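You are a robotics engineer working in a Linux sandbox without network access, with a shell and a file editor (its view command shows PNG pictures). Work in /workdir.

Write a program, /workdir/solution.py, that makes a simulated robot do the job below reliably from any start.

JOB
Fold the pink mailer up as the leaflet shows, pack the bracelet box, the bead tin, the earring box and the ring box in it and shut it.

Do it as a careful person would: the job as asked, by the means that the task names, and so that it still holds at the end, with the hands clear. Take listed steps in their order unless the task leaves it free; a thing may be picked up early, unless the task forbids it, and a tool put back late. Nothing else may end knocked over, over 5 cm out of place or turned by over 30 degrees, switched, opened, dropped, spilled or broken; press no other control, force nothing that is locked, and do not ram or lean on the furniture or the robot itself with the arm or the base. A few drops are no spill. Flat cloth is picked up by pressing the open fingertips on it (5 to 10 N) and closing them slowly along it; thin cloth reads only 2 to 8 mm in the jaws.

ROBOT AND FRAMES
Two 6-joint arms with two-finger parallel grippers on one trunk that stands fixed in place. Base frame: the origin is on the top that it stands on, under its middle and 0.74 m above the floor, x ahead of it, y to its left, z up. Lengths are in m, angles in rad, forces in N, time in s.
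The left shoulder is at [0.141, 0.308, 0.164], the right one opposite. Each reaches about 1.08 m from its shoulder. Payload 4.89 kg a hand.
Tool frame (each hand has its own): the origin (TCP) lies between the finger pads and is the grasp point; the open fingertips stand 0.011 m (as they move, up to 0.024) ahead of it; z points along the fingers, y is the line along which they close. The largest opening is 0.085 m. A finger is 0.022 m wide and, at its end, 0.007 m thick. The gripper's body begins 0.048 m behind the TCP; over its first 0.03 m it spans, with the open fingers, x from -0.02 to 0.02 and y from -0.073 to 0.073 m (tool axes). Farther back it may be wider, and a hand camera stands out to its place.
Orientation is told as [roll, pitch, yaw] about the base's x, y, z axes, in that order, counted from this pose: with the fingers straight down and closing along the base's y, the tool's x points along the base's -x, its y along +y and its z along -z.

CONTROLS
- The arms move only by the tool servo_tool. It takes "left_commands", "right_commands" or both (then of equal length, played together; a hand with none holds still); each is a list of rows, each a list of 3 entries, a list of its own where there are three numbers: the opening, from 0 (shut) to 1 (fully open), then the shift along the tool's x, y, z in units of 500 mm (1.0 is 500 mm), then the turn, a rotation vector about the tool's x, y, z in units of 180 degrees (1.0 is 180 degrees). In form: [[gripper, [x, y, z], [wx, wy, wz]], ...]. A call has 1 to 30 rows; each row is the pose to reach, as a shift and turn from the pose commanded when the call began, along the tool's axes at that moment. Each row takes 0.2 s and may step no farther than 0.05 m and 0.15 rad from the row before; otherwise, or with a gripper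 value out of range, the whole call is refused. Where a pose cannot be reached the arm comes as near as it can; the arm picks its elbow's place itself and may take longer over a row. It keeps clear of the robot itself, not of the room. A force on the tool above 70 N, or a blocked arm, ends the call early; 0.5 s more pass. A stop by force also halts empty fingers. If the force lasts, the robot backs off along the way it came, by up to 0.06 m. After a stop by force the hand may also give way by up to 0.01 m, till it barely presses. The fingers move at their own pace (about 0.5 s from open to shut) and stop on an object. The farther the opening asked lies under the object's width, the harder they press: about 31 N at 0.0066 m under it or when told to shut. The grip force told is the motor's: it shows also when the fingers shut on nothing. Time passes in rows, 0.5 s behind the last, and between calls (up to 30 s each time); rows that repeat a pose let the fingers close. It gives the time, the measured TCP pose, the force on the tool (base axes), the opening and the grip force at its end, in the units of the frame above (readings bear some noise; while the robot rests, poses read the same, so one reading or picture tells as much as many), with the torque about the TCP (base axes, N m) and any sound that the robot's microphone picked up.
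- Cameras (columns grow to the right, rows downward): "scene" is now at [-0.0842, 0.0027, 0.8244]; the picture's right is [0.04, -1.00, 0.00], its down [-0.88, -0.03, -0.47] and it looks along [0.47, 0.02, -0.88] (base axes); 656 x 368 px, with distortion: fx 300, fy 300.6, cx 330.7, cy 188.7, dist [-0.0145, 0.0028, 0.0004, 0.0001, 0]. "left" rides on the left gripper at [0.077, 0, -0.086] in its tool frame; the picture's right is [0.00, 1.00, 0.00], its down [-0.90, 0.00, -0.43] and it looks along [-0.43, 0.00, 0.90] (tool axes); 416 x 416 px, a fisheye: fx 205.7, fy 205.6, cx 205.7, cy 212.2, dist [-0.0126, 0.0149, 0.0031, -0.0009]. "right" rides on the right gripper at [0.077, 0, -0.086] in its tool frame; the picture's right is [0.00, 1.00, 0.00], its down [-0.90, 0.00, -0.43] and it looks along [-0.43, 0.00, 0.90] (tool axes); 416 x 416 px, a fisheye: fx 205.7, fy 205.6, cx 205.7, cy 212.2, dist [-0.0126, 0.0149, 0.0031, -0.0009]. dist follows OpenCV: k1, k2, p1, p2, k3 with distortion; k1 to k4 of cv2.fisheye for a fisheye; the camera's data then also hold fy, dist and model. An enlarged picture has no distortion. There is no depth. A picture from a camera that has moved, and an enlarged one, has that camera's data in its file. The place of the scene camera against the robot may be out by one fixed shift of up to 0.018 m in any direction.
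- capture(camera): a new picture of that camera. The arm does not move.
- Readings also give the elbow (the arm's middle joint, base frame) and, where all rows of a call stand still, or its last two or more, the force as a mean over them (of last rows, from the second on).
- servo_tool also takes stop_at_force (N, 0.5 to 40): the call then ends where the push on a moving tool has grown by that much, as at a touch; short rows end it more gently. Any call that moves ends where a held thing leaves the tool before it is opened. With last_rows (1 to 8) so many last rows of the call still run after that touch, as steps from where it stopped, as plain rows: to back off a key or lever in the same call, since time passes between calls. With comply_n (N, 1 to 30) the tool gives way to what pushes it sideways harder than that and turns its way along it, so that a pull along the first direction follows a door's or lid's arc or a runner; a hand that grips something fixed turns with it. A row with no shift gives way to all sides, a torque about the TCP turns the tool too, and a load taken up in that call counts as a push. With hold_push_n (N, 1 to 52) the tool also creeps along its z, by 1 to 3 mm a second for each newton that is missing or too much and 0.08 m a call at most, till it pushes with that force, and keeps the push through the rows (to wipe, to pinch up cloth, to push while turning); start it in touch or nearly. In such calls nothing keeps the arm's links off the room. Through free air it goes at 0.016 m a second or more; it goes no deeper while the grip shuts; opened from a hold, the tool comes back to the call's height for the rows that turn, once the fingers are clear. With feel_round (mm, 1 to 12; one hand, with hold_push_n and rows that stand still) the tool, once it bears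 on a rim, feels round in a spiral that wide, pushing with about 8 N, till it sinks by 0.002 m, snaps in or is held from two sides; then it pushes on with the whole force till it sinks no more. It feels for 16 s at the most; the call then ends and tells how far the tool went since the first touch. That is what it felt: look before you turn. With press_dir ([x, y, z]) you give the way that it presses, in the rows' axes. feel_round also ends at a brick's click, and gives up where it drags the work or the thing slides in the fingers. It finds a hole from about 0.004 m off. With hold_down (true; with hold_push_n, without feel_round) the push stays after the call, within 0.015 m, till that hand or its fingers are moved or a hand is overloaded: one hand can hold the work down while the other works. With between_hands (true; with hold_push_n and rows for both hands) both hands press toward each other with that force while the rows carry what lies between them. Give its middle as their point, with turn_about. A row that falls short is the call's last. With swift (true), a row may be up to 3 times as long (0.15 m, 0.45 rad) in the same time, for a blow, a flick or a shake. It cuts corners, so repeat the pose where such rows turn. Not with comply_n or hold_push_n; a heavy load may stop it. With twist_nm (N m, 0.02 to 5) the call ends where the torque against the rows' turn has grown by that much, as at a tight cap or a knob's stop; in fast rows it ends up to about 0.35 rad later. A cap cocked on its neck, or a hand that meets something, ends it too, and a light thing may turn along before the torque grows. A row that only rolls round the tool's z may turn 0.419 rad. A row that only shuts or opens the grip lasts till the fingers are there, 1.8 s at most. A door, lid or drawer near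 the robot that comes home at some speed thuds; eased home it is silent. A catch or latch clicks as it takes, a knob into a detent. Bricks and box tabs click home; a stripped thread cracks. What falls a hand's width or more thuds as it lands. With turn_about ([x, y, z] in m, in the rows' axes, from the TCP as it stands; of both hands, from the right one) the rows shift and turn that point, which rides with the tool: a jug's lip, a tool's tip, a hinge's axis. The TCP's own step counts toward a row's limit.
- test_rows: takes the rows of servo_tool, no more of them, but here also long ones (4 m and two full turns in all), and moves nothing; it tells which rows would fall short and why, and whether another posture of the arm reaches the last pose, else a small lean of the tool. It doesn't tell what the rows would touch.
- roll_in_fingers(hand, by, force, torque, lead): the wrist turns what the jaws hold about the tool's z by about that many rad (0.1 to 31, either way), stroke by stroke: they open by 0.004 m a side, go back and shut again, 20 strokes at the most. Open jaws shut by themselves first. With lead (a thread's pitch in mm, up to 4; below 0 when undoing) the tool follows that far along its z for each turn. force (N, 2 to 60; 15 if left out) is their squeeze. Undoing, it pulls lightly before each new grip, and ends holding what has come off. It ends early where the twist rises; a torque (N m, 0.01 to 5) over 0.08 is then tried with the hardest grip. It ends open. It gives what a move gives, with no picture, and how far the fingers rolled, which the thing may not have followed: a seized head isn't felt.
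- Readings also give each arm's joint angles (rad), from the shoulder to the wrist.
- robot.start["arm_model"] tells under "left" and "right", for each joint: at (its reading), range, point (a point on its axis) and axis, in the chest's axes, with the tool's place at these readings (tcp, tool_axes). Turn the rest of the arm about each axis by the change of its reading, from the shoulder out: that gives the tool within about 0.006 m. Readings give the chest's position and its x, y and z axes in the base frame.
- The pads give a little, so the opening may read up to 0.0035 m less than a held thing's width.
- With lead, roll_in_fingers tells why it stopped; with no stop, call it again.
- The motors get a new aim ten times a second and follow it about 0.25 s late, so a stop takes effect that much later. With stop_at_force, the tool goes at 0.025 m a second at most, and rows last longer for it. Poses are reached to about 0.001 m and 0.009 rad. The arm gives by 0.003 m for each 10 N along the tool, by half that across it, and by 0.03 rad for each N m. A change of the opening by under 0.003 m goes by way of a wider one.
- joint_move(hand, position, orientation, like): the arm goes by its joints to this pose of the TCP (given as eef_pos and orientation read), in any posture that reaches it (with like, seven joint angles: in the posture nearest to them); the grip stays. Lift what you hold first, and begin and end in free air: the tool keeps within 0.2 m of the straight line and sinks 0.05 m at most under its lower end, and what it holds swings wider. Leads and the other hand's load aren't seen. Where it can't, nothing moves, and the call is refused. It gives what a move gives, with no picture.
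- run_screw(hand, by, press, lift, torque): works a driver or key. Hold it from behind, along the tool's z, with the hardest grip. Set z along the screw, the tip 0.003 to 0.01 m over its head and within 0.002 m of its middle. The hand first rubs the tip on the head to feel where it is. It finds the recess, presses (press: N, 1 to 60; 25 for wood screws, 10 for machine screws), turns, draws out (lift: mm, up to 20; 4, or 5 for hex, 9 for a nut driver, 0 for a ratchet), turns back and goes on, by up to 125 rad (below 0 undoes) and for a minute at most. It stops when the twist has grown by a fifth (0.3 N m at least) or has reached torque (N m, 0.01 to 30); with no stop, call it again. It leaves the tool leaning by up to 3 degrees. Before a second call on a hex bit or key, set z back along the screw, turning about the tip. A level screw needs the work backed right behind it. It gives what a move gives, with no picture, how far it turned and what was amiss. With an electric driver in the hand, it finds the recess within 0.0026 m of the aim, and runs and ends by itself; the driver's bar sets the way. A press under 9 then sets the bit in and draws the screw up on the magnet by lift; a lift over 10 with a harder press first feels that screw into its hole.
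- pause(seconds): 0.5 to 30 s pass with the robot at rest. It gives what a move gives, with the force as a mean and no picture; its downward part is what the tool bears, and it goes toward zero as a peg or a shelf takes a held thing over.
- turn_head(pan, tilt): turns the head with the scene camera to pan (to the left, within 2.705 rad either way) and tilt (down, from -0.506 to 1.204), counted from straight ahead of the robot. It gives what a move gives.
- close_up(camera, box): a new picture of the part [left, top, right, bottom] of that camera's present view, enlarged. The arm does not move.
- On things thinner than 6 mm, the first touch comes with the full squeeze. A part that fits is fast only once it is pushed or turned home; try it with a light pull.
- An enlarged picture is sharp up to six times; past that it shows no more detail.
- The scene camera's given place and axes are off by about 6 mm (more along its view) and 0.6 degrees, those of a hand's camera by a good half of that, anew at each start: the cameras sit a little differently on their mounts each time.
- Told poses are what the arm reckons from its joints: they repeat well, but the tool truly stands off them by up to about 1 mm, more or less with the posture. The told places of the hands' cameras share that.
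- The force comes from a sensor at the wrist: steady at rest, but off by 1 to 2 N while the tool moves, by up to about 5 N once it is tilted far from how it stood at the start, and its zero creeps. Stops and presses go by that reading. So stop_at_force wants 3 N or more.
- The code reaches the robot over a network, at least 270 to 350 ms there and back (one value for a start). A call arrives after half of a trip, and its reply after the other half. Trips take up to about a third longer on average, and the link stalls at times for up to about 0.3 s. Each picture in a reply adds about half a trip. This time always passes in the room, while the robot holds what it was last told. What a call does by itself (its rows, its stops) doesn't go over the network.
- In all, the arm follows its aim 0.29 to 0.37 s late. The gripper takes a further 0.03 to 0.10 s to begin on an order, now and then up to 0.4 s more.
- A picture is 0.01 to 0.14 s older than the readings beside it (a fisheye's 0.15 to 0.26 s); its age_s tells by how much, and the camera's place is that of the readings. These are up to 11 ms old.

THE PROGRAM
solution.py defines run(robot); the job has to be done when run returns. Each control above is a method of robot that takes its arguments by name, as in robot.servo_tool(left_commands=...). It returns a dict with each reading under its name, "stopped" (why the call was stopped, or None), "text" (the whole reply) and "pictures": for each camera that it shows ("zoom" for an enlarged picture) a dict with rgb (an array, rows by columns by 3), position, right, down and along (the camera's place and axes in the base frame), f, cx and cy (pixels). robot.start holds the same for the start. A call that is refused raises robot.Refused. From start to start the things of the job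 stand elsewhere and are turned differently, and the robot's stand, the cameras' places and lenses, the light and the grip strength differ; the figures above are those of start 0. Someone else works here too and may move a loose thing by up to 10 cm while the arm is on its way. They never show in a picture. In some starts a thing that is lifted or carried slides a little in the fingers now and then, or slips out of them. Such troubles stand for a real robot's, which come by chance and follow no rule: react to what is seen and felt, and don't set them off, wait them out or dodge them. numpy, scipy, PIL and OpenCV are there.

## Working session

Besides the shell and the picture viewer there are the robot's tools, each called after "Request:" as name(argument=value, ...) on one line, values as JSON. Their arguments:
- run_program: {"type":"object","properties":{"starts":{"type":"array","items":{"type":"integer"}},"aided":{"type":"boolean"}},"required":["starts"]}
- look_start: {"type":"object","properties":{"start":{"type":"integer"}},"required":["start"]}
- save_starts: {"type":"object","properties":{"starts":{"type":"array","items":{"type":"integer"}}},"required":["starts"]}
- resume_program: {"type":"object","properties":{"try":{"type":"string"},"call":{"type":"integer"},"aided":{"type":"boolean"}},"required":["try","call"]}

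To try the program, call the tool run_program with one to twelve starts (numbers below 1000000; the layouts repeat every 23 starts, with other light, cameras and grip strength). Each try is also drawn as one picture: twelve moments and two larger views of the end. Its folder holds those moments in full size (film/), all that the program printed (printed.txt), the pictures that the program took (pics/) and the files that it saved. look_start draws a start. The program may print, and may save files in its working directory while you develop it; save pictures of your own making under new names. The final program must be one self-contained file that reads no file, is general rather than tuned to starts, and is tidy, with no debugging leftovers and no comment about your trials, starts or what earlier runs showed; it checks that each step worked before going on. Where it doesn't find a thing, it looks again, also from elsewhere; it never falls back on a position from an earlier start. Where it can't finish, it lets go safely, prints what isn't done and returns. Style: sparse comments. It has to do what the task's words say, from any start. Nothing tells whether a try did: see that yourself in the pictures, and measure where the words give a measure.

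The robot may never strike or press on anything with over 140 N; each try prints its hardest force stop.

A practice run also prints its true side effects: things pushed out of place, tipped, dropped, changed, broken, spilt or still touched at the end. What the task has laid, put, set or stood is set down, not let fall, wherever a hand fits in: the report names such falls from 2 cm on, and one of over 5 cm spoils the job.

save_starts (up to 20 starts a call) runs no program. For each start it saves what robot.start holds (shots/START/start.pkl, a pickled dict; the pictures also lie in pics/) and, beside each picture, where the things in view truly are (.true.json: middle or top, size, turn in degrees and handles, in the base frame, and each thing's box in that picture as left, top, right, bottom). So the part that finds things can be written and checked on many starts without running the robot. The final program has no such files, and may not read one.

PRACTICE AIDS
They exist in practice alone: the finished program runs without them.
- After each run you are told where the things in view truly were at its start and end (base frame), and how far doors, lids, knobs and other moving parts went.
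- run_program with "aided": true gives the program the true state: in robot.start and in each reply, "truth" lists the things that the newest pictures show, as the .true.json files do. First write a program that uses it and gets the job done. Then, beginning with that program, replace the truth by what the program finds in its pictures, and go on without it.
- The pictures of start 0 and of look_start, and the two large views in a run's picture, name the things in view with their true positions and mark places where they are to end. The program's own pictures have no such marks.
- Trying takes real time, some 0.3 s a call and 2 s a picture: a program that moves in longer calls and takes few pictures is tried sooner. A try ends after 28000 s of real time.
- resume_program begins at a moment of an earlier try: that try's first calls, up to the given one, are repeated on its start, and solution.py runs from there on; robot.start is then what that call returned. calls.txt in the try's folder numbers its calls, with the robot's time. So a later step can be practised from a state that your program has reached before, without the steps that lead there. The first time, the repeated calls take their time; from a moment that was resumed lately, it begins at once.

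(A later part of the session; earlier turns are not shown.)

View /tmp/m.png

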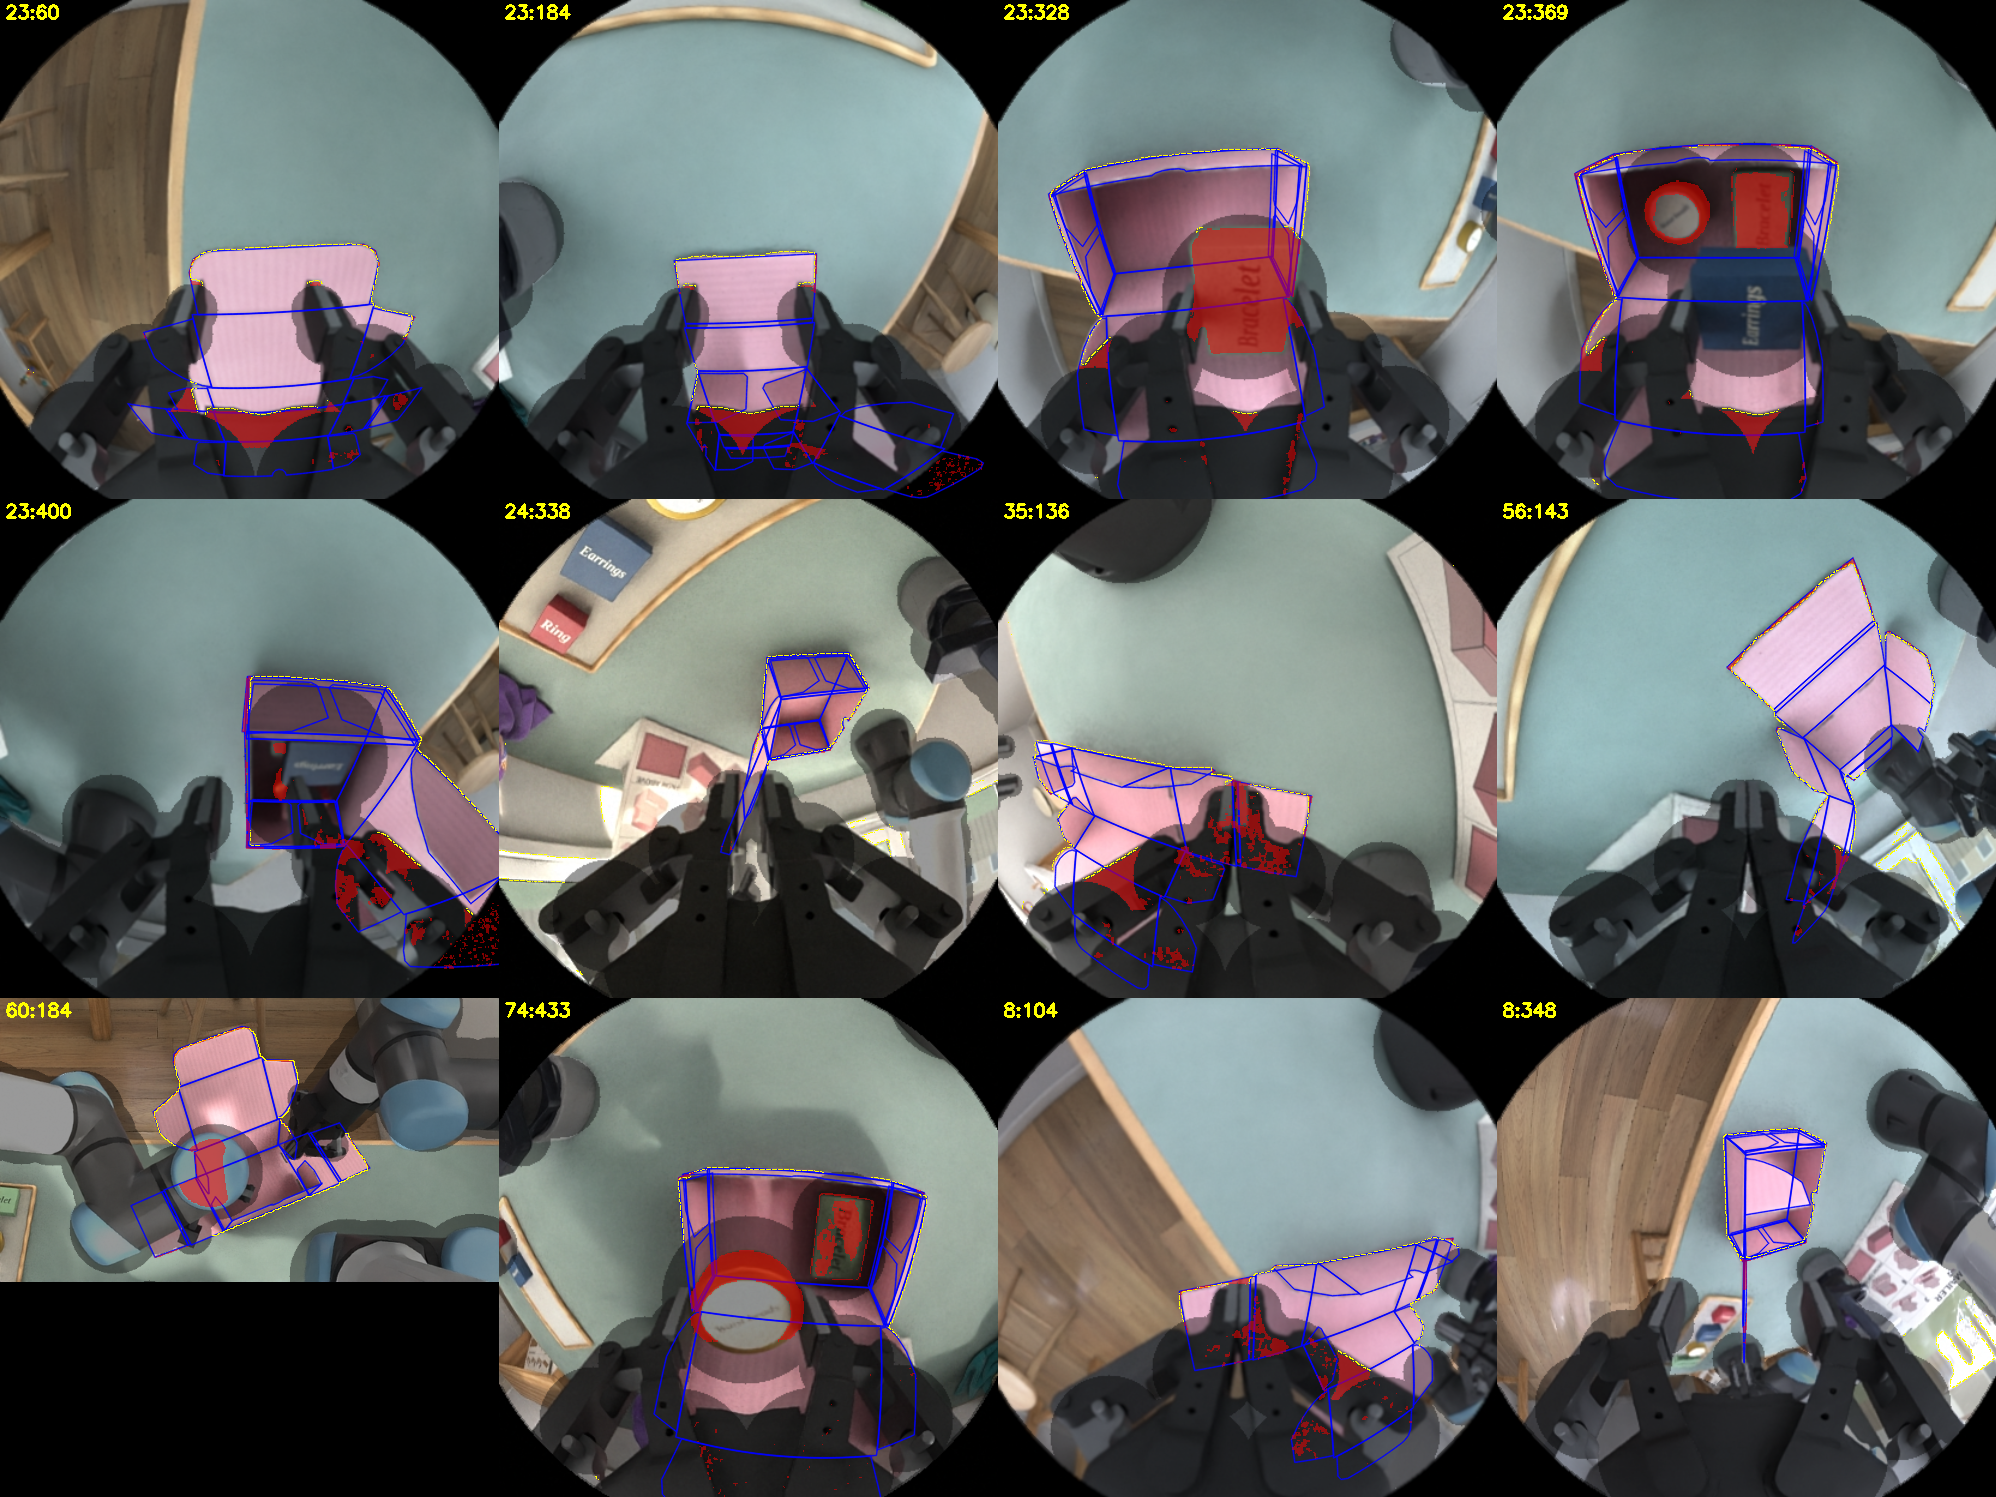

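```bash
cd /workdir && for d in runs/039_start*; do echo "== $d"; grep -A1 'TRUTH moved' $d/log.txt | grep -v '^--' | awk '/TRUTH/{m=m $0 "\n"; next} {if($0 !~ /pack|set_down/ ) {printf "%s      at %s %s %s\n", m, $1,$2,$3}; m=""}' | cut -c1-120 | grep -v '^$' | head -14; done
```

```text
== runs/039_start23
    TRUTH moved bracelet box [245. 275. 118.] -> [ 260. -139.  118.] -160.0 10
      at 327 t739/2164/70 travel
    TRUTH moved bead tin [170. 259. 119.] -> [ 280. -201.  119.] 147.0 10
      at 348 t792/2274/74 travel
    TRUTH moved earring box [ 92. 243. 123.] -> [ 258. -142.  124.] -160.0 0
      at 368 t836/2378/79 travel
    TRUTH moved ring box [ 15. 227. 122.] -> [ 284. -127.  245.] 142.0 2
    TRUTH moved ring box [ 284. -127.  245.] -> [ 283. -203.  122.] 110.0 0
      at 391 t889/2512/84 travel
    TRUTH moved earring box [ 259. -141.   35.] -> [ 275. -150.   33.] -179.0 0
      at 402 t917/2594/93 grip
    TRUTH moved bracelet box [ 257. -130.   12.] -> [ 266. -110.   12.] -169.0 0
    TRUTH moved bead tin [ 280. -200.   19.] -> [ 275. -183.   13.] 136.0 0
    TRUTH moved earring box [ 275. -150.   33.] -> [ 279. -130.   33.] 171.0 0
== runs/039_start24
    TRUTH moved bracelet box [ 130. -207.  119.] -> [210. 160. 120.] -26.0 10
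      at 391 t888/2462/89 travel
    TRUTH moved bead tin [ 207. -196.  119.] -> [228.  13. 279.] -40.0 15
    TRUTH moved bead tin [228.  13. 279.] -> [184. 100. 120.] -83.0 10
      at 407 t922/2551/90 travel
    TRUTH moved earring box [ 285. -185.  123.] -> [280. -47.  11.] -83.0 0
      at 429 t980/2675/94 travel
== runs/039_start32
== runs/039_start35
== runs/039_start48
== runs/039_start49
== runs/039_start56
== runs/039_start60
== runs/039_start7
    TRUTH moved bracelet box [212. -79.  16.] -> [225. -93.  16.] 34.0 0
      at 171 t462/1235/65 travel
== runs/039_start73
== runs/039_start74
    TRUTH moved bracelet box [ 307. -281.  119.] -> [258. 222. 120.] -22.0 10
      at 399 t933/2667/107 travel
    TRUTH moved bead tin [ 233. -280.  120.] -> [292.  62. 308.] 40.0 7
    TRUTH moved bead tin [292.  62. 308.] -> [235. 160. 119.] 96.0 10
      at 432 t1012/2841/110 travel
    TRUTH moved earring box [ 150. -287.  120.] -> [253. 222. 121.] -22.0 3
      at 450 t1051/2915/113 travel
    TRUTH moved ring box [  70. -289.  121.] -> [230. 160. 120.] -21.0 0
      at 464 t1077/2974/114 travel
    TRUTH moved earring box [253. 222.  37.] -> [265. 215.  33.] -23.0 0
      at 475 t1106/3055/124 grip
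    TRUTH moved bracelet box [259. 222.  17.] -> [219. 228.  12.] 9.0 0
    TRUTH moved bead tin [235. 160.  19.] -> [230. 157.  13.] 125.0 0
    TRUTH moved earring box [265. 215.  33.] -> [228. 220.  33.] 7.0 0
== runs/039_start8
    TRUTH moved bead tin [240. 287.  18.] -> [254. 290.  17.] -15.0 0
    TRUTH moved earring box [217. 210.  18.] -> [240. 211.  17.] -6.0 0
    TRUTH moved ring box [195. 134.  18.] -> [226. 133.  17.] -14.0 0
      at 51 t157/515/43 carry
    TRUTH moved order tray [227. 244.   7.] -> [246. 246.   6.] -10.0 0
      at 123 t329/965/54 travel
    TRUTH moved bracelet box [261. 361.  16.] -> [268. 367.  20.] -11.0 0
      at 384 t862/2515/82 grip
    TRUTH moved bracelet box [268. 367. 119.] -> [ 274. -103.  255.] -141.0 8
    TRUTH moved bracelet box [ 274. -103.  255.] -> [ 245. -143.  112.] -158.0 10
      at 387 t870/2533/82 travel
    TRUTH moved bead tin [252. 290. 120.] -> [ 268. -206.  120.] -83.0 10
      at 411 t923/2665/87 travel
    TRUTH moved earring box [240. 211. 123.] -> [ 243. -148.  122.] -69.0 0
```

```bash
cd /workdir; ls; wc -l src/*.py; cat src/a_geometry.py src/b_mailer.py src/c_motion.py
```

```text
bak
dev
log.txt
m1.log
m1.png
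m2.log
m2.png
mock
mocks2.log
pics
runs
shots
solution.py
src
start0
states.json
states.pkl
  264 src/a_geometry.py
   69 src/b_mailer.py
  148 src/c_motion.py
  355 src/d_steps.py
  208 src/e_plan.py
  323 src/f_vision.py
  203 src/g_eyes.py
  284 src/h_job.py
 1854 total
"""Folds the pink mailer, packs the four things in it and shuts it. Lengths are in mm, angles in degrees."""
import collections
import contextlib
import functools
import itertools

import cv2
import numpy as np
from scipy import ndimage, sparse
from scipy.spatial import ConvexHull, cKDTree
from scipy.spatial.transform import Rotation

HANDS = ('left', 'right')
OTHER = {'left': 'right', 'right': 'left'}
X, Y, Z = np.eye(3)
DOWN = np.diag([-1., 1., -1.])
FLIP_Y = np.array([1., -1., 1.])


class Failed(Exception):
    """A step cannot be done."""


def sin(a):
    return np.sin(np.radians(a))


def cos(a):
    return np.cos(np.radians(a))


def atan2(y, x):
    return np.degrees(np.arctan2(y, x))


def wrap(a, period=360):
    return (a + period / 2) % period - period / 2


def about(axis, a):
    """Rotations by the angles a about the x, y or z axis."""
    i, j = (axis + 1) % 3, (axis + 2) % 3
    R = np.zeros(np.shape(a) + (3, 3))
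    R[..., axis, axis] = 1
    R[..., i, i] = R[..., j, j] = cos(a)
    R[..., j, i] = sin(a)
    R[..., i, j] = -sin(a)
    return R


def rx(a):
    return about(0, a)


def ry(a):
    return about(1, a)


def rz(a):
    return about(2, a)


def rotvec(R):
    return cv2.Rodrigues(np.ascontiguousarray(R))[0].ravel()


def tool(camera, lean=0, toward=0):
    """Fingers down, the camera toward one azimuth and the wrist leaning toward another."""
    return rz(toward) @ ry(lean) @ rz(camera - toward + 180) @ DOWN


def tip_ahead(opening):
    return np.sqrt(57.15 ** 2 - (opening / 2 - 6) ** 2) - 32.83


class Pose:
    """A hand's fingertips, axes and opening."""

    def __init__(self, tip, R, opening=0):
        self.tip, self.R, self.opening = np.asarray(tip, float), R, opening

    @property
    def tcp(self):
        return self.tip - tip_ahead(self.opening) * self.R[:, 2]

    def shifted(self, x=0, y=0, z=0):
        return Pose(self.tip + (x, y, z), self.R, self.opening)

    def at(self, z):
        return self.shifted(z=z - self.tip[2])

    def back(self, by):
        return self.shifted(*(-by * self.R[:, 2]))

    def opened(self, opening):
        return Pose(self.tip, self.R, opening)

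    def mirrored(self, sx=1, sy=1):
        s = np.array([sx, sy, 1.])
        return Pose(self.tip * s, s[:, None] * self.R * (1, sx * sy, 1), self.opening)

    def placed(self, place):
        """From the frame that lies at place (x, y, yaw) to the frame around it."""
        R = rz(place[2])
        return Pose(R @ self.tip + (place[0], place[1], 0), R @ self.R, self.opening)

    def turned(self, R, point):
        return Pose(point + R @ (self.tip - point), R @ self.R, self.opening)

    def seen_from(self, place):
        return self.shifted(-place[0], -place[1]).placed((0, 0, -place[2]))

    def toward(self, other, u):
        turn = cv2.Rodrigues(u * rotvec(self.R.T @ other.R))[0]
        return Pose(self.tip + u * (other.tip - self.tip), self.R @ turn,
                    self.opening + u * (other.opening - self.opening))


def to_base(points, place):
    return np.asarray(points, float) @ rz(place[2]).T + (place[0], place[1], 0)


def to_local(points, place):
    return (np.asarray(points, float) - (place[0], place[1], 0)) @ rz(place[2])


def line(a, b, spacing):
    a, b = np.asarray(a, float), np.asarray(b, float)
    return np.linspace(a, b, int(np.ceil(np.linalg.norm(b - a) / spacing)) + 1)


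def in_steps(poses, step, turn=8):
    """The poses after the first, with more between them."""
    out = []
    for a, b in zip(poses, poses[1:]):
        angle = np.degrees(np.linalg.norm(rotvec(a.R.T @ b.R)))
        way = max(np.linalg.norm(b.tip - a.tip), np.linalg.norm(b.tcp - a.tcp) * min(1, step / 40))
        n = int(np.ceil(max(way / step, angle / turn, abs(b.opening - a.opening) / min(30, 1.5 * step), 0.5) - 1e-6))
        out += [a.toward(b, i / n) for i in range(1, n + 1)]
    return out


# The arms. The left one mirrors the right.

ARM_BASE = np.array([60., -420., 164.])
TOOL_ZERO = np.array([[-1., 0, 0], [0, 0, 1], [0, 1, 0]])
JOINT_MIN = np.array([-170, -95, 2, -66, 15, -175])
JOINT_MAX = np.array([170, 112, 164, 273, 165, 175])


def links(hand, q):
    """Points along the arm and the axes of its links, for rows of joint angles."""
    R1 = rz(q[:, 0])
    upper, lower = (R1 @ ry(q[:, 1]))[..., 2], (R1 @ ry(q[:, 1] + q[:, 2]))[..., 2]
    R4 = R1 @ ry(q[:, 1] + q[:, 2] - q[:, 3])
    R = R4 @ rx(-q[:, 4]) @ ry(q[:, 5]) @ TOOL_ZERO
    side, cross = R1[..., 1], R4[..., 0]
    shoulder = ARM_BASE + 138 * side
    elbow = ARM_BASE + 7 * side + 425 * upper
    forearm = elbow + 392 * lower
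    wrist = forearm + 127 * side + 100 * cross
    parts = [shoulder, elbow, forearm, wrist, side, upper, lower, cross]
    if hand == 'left':
        return [p * FLIP_Y for p in parts] + [FLIP_Y[:, None] * R * FLIP_Y]
    return parts + [R]


def forward(hand, q, opening):
    parts = links(hand, q)
    return [Pose(wrist + (242 + tip_ahead(w)) * R[:, 2], R, w)
            for wrist, R, w in zip(parts[3], parts[-1], np.broadcast_to(opening, len(q)))]


def inverse(hand, tcp, R):
    """Rows of joint angles with the elbow up; nan where a pose is out of reach."""
    if hand == 'left':
        tcp, R = tcp * FLIP_Y, FLIP_Y[:, None] * R * FLIP_Y
    w = tcp - 242 * R[..., 2] - ARM_BASE
    with np.errstate(invalid='ignore'):
        out = np.sqrt(w[:, 0] ** 2 + w[:, 1] ** 2 - 134 ** 2)
        q1 = wrap(atan2(w[:, 1], w[:, 0]) - atan2(134, out))
        R = rz(-q1) @ R
        q5 = np.degrees(np.arccos(np.clip(R[:, 1, 2], -1, 1)))
        pitch = atan2(-R[:, 0, 2], -R[:, 2, 2])
        a, b = out - 100 * cos(pitch), w[:, 2] + 100 * sin(pitch)
        q3 = np.degrees(np.arccos((a * a + b * b - 425 ** 2 - 392 ** 2) / (2 * 425 * 392)))
    q2 = atan2(a, b) - atan2(392 * sin(q3), 425 + 392 * cos(q3))
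    E = rx(q5) @ ry(-pitch) @ R @ TOOL_ZERO.T
    return np.stack([q1, q2, q3, q2 + q3 - pitch, q5, atan2(E[:, 0, 2], E[:, 0, 0])], -1)


def joints(hand, poses):
    return inverse(hand, np.array([p.tcp for p in poses]), np.array([p.R for p in poses]))


# Balls that fill an arm: (place along the link, radius).
SHOULDER = [(-60, 62), (-20, 62), (20, 62)]
UPPER_ARM = [(s, 52) for s in range(70, 400, 50)]
ELBOW = [(20, 57), (80, 57), (140, 57)]
FOREARM = [(s, 41) for s in range(60, 380, 40)]
WRIST_1 = [(s, 42) for s in (-20, 15, 50, 85, 120)]
WRIST_2 = [(-122, 42), (-78, 42), (-38, 42)]
BARREL = [(s, 41) for s in (-20, 10, 45, 80, 110, 135)]
MOUNTS = [((-38, 0, -96), 22), ((80, 0, -96), 22), ((52, 0, -110), 12), ((0, 20, -65), 22), ((0, -20, -65), 22)]
FINGER = [(4, 8, 11), (5, 24, 12), (16, 46, 17)]
ARM_BALLS = SHOULDER + UPPER_ARM + ELBOW + FOREARM + WRIST_1 + WRIST_2 + BARREL
RADII = np.array([b[-1] for b in ARM_BALLS + MOUNTS] + 2 * [18] + 2 * [f[-1] for f in FINGER], float)
INBOARD = len(SHOULDER + UPPER_ARM)
OUTBOARD = len(SHOULDER + UPPER_ARM + ELBOW + FOREARM + WRIST_1)
LINKS = len(ARM_BALLS) - len(BARREL)
GRIPPER = len(ARM_BALLS) - 3
FINGERS = len(RADII) - 2 * len(FINGER)


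def balls(hand, q, opening):
    shoulder, elbow, forearm, wrist, side, upper, lower, cross, R = links(hand, q)
    w = np.broadcast_to(opening, len(q))[:, None]
    along, across = R[..., 2], R[..., 1]
    tcp = wrist + 242 * along
    out = [start + s * way for group, start, way in (
        (SHOULDER, shoulder, side), (UPPER_ARM, shoulder, upper), (ELBOW, elbow, side), (FOREARM, elbow, lower),
        (WRIST_1, forearm, side), (WRIST_2, wrist, cross), (BARREL, wrist, along)) for s, _ in group]
    out += [tcp + R @ np.array(p, float) for p, _ in MOUNTS]
    out += [tcp + s * (45 + 0.15 * w) * across - 55 * along for s in (1, -1)]
    out += [tcp + s * (w / 2 + y) * across + (tip_ahead(w) - z) * along for s in (1, -1) for y, z, _ in FINGER]
    return np.stack(out, 1)


def gaps(a, radii_a, b, radii_b):
    """For each row, the least gap between two sets of balls."""
    a, b = np.float32(a), np.float32(b)
    square = (a * a).sum(-1)[..., :, None] + (b * b).sum(-1)[..., None, :] - 2 * a @ np.swapaxes(b, -1, -2)
    return (np.sqrt(np.abs(square)) - np.float32(radii_a[:, None] + radii_b)).min((-1, -2))


class Cloud:
    """Points to keep clear of. A grid tells which of them is the nearest."""

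    def __init__(self, points, cell=12):
        self.points, self.cell, self.low = points, cell, points.min(0) - 90
        owner = np.full(np.int_((points.max(0) + 90 - self.low) / cell), -1, np.int32)
        owner[tuple(np.int_((points - self.low) / cell).T)] = np.arange(len(points))
        self.nearest = owner[tuple(ndimage.distance_transform_edt(owner < 0, return_distances=False, return_indices=True))]

    def room(self, B, radii=RADII):
        """For each row of balls, the least gap to the points."""
        cells = np.nan_to_num((B - self.low) / self.cell).astype(int)
        away = B - self.points[self.nearest.ravel()[np.ravel_multi_index(np.moveaxis(cells, -1, 0), self.nearest.shape, 'clip')]]
        return (np.sqrt(np.einsum('...i,...i', away, away)) - radii).min(-1)


def grid(*ranges):
    return np.stack(np.meshgrid(*ranges, indexing='ij'), -1).reshape(-1, len(ranges))


POST = [(line((0, 0, 10), (0, 0, 40), 15), 47), (line((-50, 0, 80), (50, 0, 80), 20), 28),
        (line((20, 0, 100), (-130, 0, 800), 25), 26), (line((-100, 0, 820), (-84, 0, 824), 20), 55)]
POST_BALLS = np.vstack([p for p, _ in POST])
POST_RADII = np.concatenate([np.full(len(p), r, float) for p, r in POST])
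ROUND = (rz(np.arange(120) * 137.5) @ ry(np.degrees(np.arccos(np.linspace(-1, 1, 120)))))[..., 2]
POST_SKIN = Cloud((POST_BALLS[:, None] + POST_RADII[:, None, None] * ROUND).reshape(-1, 3), 6)
PEDESTAL = {hand: line((60, y, 20), (60, y, 184), 45) for hand, y in zip(HANDS, (420, -420))}
PEDESTAL_RADII = np.array([75., 62, 62, 62, 62])
WORKSPACE = np.array([[-400, -820], [750, 820]])


# The mailer, in its own frame: x to its right, y toward the lid.

def rectangle(x0, x1, y0, y1):
    return [(x0, y0), (x1, y0), (x1, y1), (x0, y1)]


def level(outline, z):
    return np.column_stack([outline, np.full(len(outline), z)])


def dense(outline, spacing=5):
    outline = np.array(outline, float)
    return np.vstack([line(a, b, spacing)[:-1] for a, b in zip(outline, np.roll(outline, -1, 0))])


def cut_blank():
    """name: (parent, outline, a point of the crease, its direction), parents first."""
    ear = [(83.5, 57.4), (131, 57.6), (135, 62), (135, 100), (110, 114), (83.5, 116.5)]
    wing = [(78, 120), (88, 122), (97, 127), (108, 136), (120, 149), (131, 167), (131, 204.5), (78, 223)]
    tuck = [(-73, 227.6), (73, 227.6), (73, 268), (68, 279), (57, 284.6), (-57, 284.6), (-68, 279), (-73, 268)]
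    notch = [(10.5 * cos(a), 10.5 * sin(a) - 117.7) for a in range(0, 181, 30)]
    front = [(-83.5, -56), (83.5, -56), (83.5, -117.7)] + notch + [(-83.5, -117.7)]
    panels = {'base': (None, rectangle(-85.8, 85.8, -56, 56), (0, 0), X),
              'front': ('base', front, (0, -56), -X),
              'back': ('base', rectangle(-83.5, 83.5, 56, 118), (0, 56), X),
              'lid': ('back', rectangle(-78, 78, 118, 227.6), (0, 118), X),
              'tuck': ('lid', tuck, (0, 227.6), X)}
    for s in (1, -1):
        for name, parent, outline, x in (
                ('front ear', 'front', [(x, -y) for x, y in ear], 83.5), ('back ear', 'back', ear, 83.5),
                ('wing', 'lid', wing, 78), ('outer', 'base', rectangle(85.8, 147.8, -56.6, 56.6), 85.8),
                ('top', ('outer', s), rectangle(147.8, 152.8, -54.5, 54.5), 147.8),
                ('inner', ('top', s), [(152.8, -54.5), (213.7, -52), (213.7, 52), (152.8, 54.5)], 152.8)):
            panels[name, s] = (parent, [(s * x, y) for x, y in outline], (s * x, 0), -s * Y)
    return panels


PANELS = cut_blank()


def panel_frames(angles):
    frames = {None: (np.eye(3), Z * 0.9)}
    for name, (parent, _, point, axis) in PANELS.items():
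        R, t = frames[parent]
        turn = cv2.Rodrigues(np.radians(angles.get(name, 0)) * axis)[0]
        point = np.append(point, 0)
        frames[name] = (R @ turn, t + R @ (point - turn @ point))
    return frames


def outlines(angles):
    frames = panel_frames(angles)
    return {name: np.array(PANELS[name][1]) @ frames[name][0][:, :2].T + frames[name][1] for name in PANELS}


def filled(outline, spacing=14):
    outline = np.array(outline, np.float32)
    inner = grid(*map(np.arange, outline.min(0), outline.max(0), (spacing, spacing)))
    return np.vstack([dense(outline, spacing)] + [p for p in inner if cv2.pointPolygonTest(outline, tuple(map(float, p)), True) > 4])


PANEL_POINTS = {name: filled(panel[1]) for name, panel in PANELS.items()}


def surface(angles):
    frames = panel_frames(angles)
    return np.vstack([points @ frames[name][0][:, :2].T + frames[name][1] for name, points in PANEL_POINTS.items()])


# Moving the arms.

def own_room(hand, q, B):
    """For each row, the room to spare against the joints' ends, the arm itself, the post and the table."""
    outer, radii = B[:, OUTBOARD - 5:], RADII[OUTBOARD - 5:]
    room = np.min([
        10 * np.minimum(q - JOINT_MIN, JOINT_MAX - q).min(1),
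        gaps(outer, radii, B[:, :INBOARD], RADII[:INBOARD]) - 30,
        gaps(outer, radii, PEDESTAL[hand], PEDESTAL_RADII) - 28,
        gaps(outer, radii, PEDESTAL[OTHER[hand]], PEDESTAL_RADII) - 34,
        POST_SKIN.room(B) - 16,
        (np.minimum(B[..., :2] - WORKSPACE[0], WORKSPACE[1] - B[..., :2]) - RADII[:, None]).min((1, 2)),
        (B[:, :GRIPPER, 2] - RADII[:GRIPPER]).min(1) - 40], 0)
    return np.nan_to_num(room, nan=-999)


def room_between(A, B):
    """Arm against arm; two grippers may come closer than the links."""
    inner, outer = np.s_[..., :GRIPPER, :], np.s_[..., GRIPPER:, :]
    return np.minimum.reduce([gaps(A[inner], RADII[:GRIPPER], B, RADII) - 32,
                              gaps(A[outer], RADII[GRIPPER:], B[inner], RADII[:GRIPPER]) - 32,
                              gaps(A[outer], RADII[GRIPPER:], B[outer], RADII[GRIPPER:]) - 4])


def joint_line(a, b):
    return np.linspace(a, b, int(np.ceil(np.abs((b - a) * (2, 2, 2, 1, 1, 0.7)).max() / 4)) + 2)


class Arms:
    def __init__(self, robot):
        self.robot, self.reply = robot, robot.start
        self.aim = {hand: self.pose(hand) for hand in HANDS}
        self.load, self.random = None, np.random.default_rng(0)

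    def call(self, control, **arguments):
        reply = getattr(self.robot, control)(**arguments)
        if 'left_eef_pos' in reply:
            self.reply = reply
        return reply

    def pose(self, hand):
        R = Rotation.from_euler('xyz', self.reply[hand + '_orientation']).as_matrix() @ DOWN
        opening = np.clip(1000 * self.reply[hand + '_grip_width'], 0, 85)
        return Pose(1000 * np.array(self.reply[hand + '_eef_pos']) + tip_ahead(opening) * R[:, 2], R, opening)

    def force(self, hand):
        return np.array(self.reply[hand + '_wrist_force'])

    def balls(self, hand):
        return balls(hand, joints(hand, [self.aim[hand]]), self.aim[hand].opening)

    def play(self, paths, **options):
        """Plays rows of poses for one hand or both. Returns what the microphone and the stops told."""
        count = max(map(len, paths.values()))
        paths = {hand: path + path[-1:] * (count - len(path)) for hand, path in paths.items()}
        text, done = '', 0
        while done < count:
            rows, first = {hand: [] for hand in paths}, done
            for i in range(first, min(count, first + 30)):
                turns = {hand: rotvec(self.aim[hand].R.T @ path[i].R) for hand, path in paths.items()}
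                if max(map(np.linalg.norm, turns.values())) > 2.4:
                    break
                for hand, path in paths.items():
                    shift = self.aim[hand].R.T @ (path[i].tcp - self.aim[hand].tcp) / 500
                    grip = float(np.clip(path[i].opening / 85, 0, 1))
                    rows[hand].append([grip, shift.tolist(), (turns[hand] / np.pi).tolist()])
                done = i + 1
            reply = self.call('servo_tool', **{hand + '_commands': r for hand, r in rows.items()}, **options)
            text += reply['text']
            for hand, path in paths.items():
                self.aim[hand] = path[done - 1]
            if reply['stopped'] or 'out of reach' in reply['text']:
                meant = dict(self.aim)
                for hand in HANDS if reply['stopped'] else paths:
                    now, opening = self.pose(hand), self.aim[hand].opening
                    self.aim[hand] = Pose(now.tcp + tip_ahead(opening) * now.R[:, 2], now.R, opening)
                if 'left the tool' in reply['text']:
                    first += int(reply['stopped'].split()[3]) - 1
                    rest = {hand: paths[hand][first:] if hand in paths else [meant[hand]] for hand in HANDS}
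                    return text + self.play({hand: in_steps([self.aim[hand]] + rest[hand], 48, 8.5) for hand in HANDS})
                if reply['stopped'] and 'stop_at_force' in options:
                    break
                raise Failed('a move fell short: %s' % (reply['stopped'] or 'out of reach'))
        return text

    def move(self, hand, poses, step=40, turn=8, **options):
        return self.play({hand: in_steps([self.aim[hand]] + list(poses), step, turn)}, **options)

    def route(self, hand, goal, obstacles, other):
        """Joint angles of a free way to the goal, or None."""
        def plain_room(B, q):
            """Each ball's room, and in the last column that of the whole arm against the robot."""
            return np.column_stack([obstacles.room(B[..., None, :], RADII[:, None]) - (30 if self.load and self.load[0] == hand else 16),
                                    np.minimum(own_room(hand, q, B), room_between(B, other) - 6)])

        def room(q):
            """What the ends lack in room is forgiven only near them."""
            B = balls(hand, q, opening)
            away = np.linalg.norm(B[:, None] - ends, axis=-1)
            away = np.concatenate([away, away.max(-1, keepdims=True)], -1)
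            return (plain_room(B, q) + np.maximum(lack - 0.15 * np.maximum(away - 25, 0), 0).max(1)).min(1)

        def free(a, b):
            return room(joint_line(a, b)).min() > 0

        def length(*q):
            return sum(np.linalg.norm((b - a) * (1, 1, 1, 0.6, 0.6, 0.35)) for a, b in zip(q, q[1:]))

        start = self.aim[hand]
        opening = max(start.opening, goal.opening)
        a, b = joints(hand, [start, goal])
        ends = balls(hand, np.array([a, b]), opening)
        lack = 4 - plain_room(ends, np.array([a, b]))
        if lack[1].max() > 45:
            return None
        if free(a, b):
            return [a, b]
        above = [joints(hand, [p.at(max(z, p.tip[2])) for z in (150, 220, 300)] + [p.back(70), p.back(160)])
                 for p in (start, goal)]
        middle = np.vstack(above + [(a + b) / 2])
        middle = middle[np.isfinite(middle).all(1)]
        for spread in (0, 12, 25, 40):
            picks = middle[self.random.integers(len(middle), size=60)]
            vias = picks + spread * self.random.normal(size=picks.shape) if spread else middle
            vias = vias[room(vias) > 0]
            firsts, lasts = [v for v in vias if free(a, v)], [v for v in vias if free(v, b)]
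            ways = sorted(([a, u, v, b] for u in firsts for v in lasts), key=lambda way: length(*way))
            for way in ways[:60]:
                if free(way[1], way[2]):
                    return way
        return None

    def rows_along(self, hand, way, opening):
        q = np.vstack([np.linspace(a, b, int(np.abs(b - a).max() * 2) + 2) for a, b in zip(way, way[1:])])
        poses = forward(hand, q, np.linspace(self.aim[hand].opening, opening, len(q)))
        rows = [self.aim[hand]]
        for before, pose in zip(poses, poses[1:]):
            if np.linalg.norm(pose.tcp - rows[-1].tcp) > 48 or np.linalg.norm(rotvec(rows[-1].R.T @ pose.R)) > 0.147:
                rows.append(before)
        return rows[1:] + poses[-1:]

    def travel(self, hand, goal, obstacles):
        way = self.route(hand, goal, obstacles, self.balls(OTHER[hand]))
        if way is not None:
            self.play({hand: self.rows_along(hand, way, goal.opening)})
        return way is not None
```

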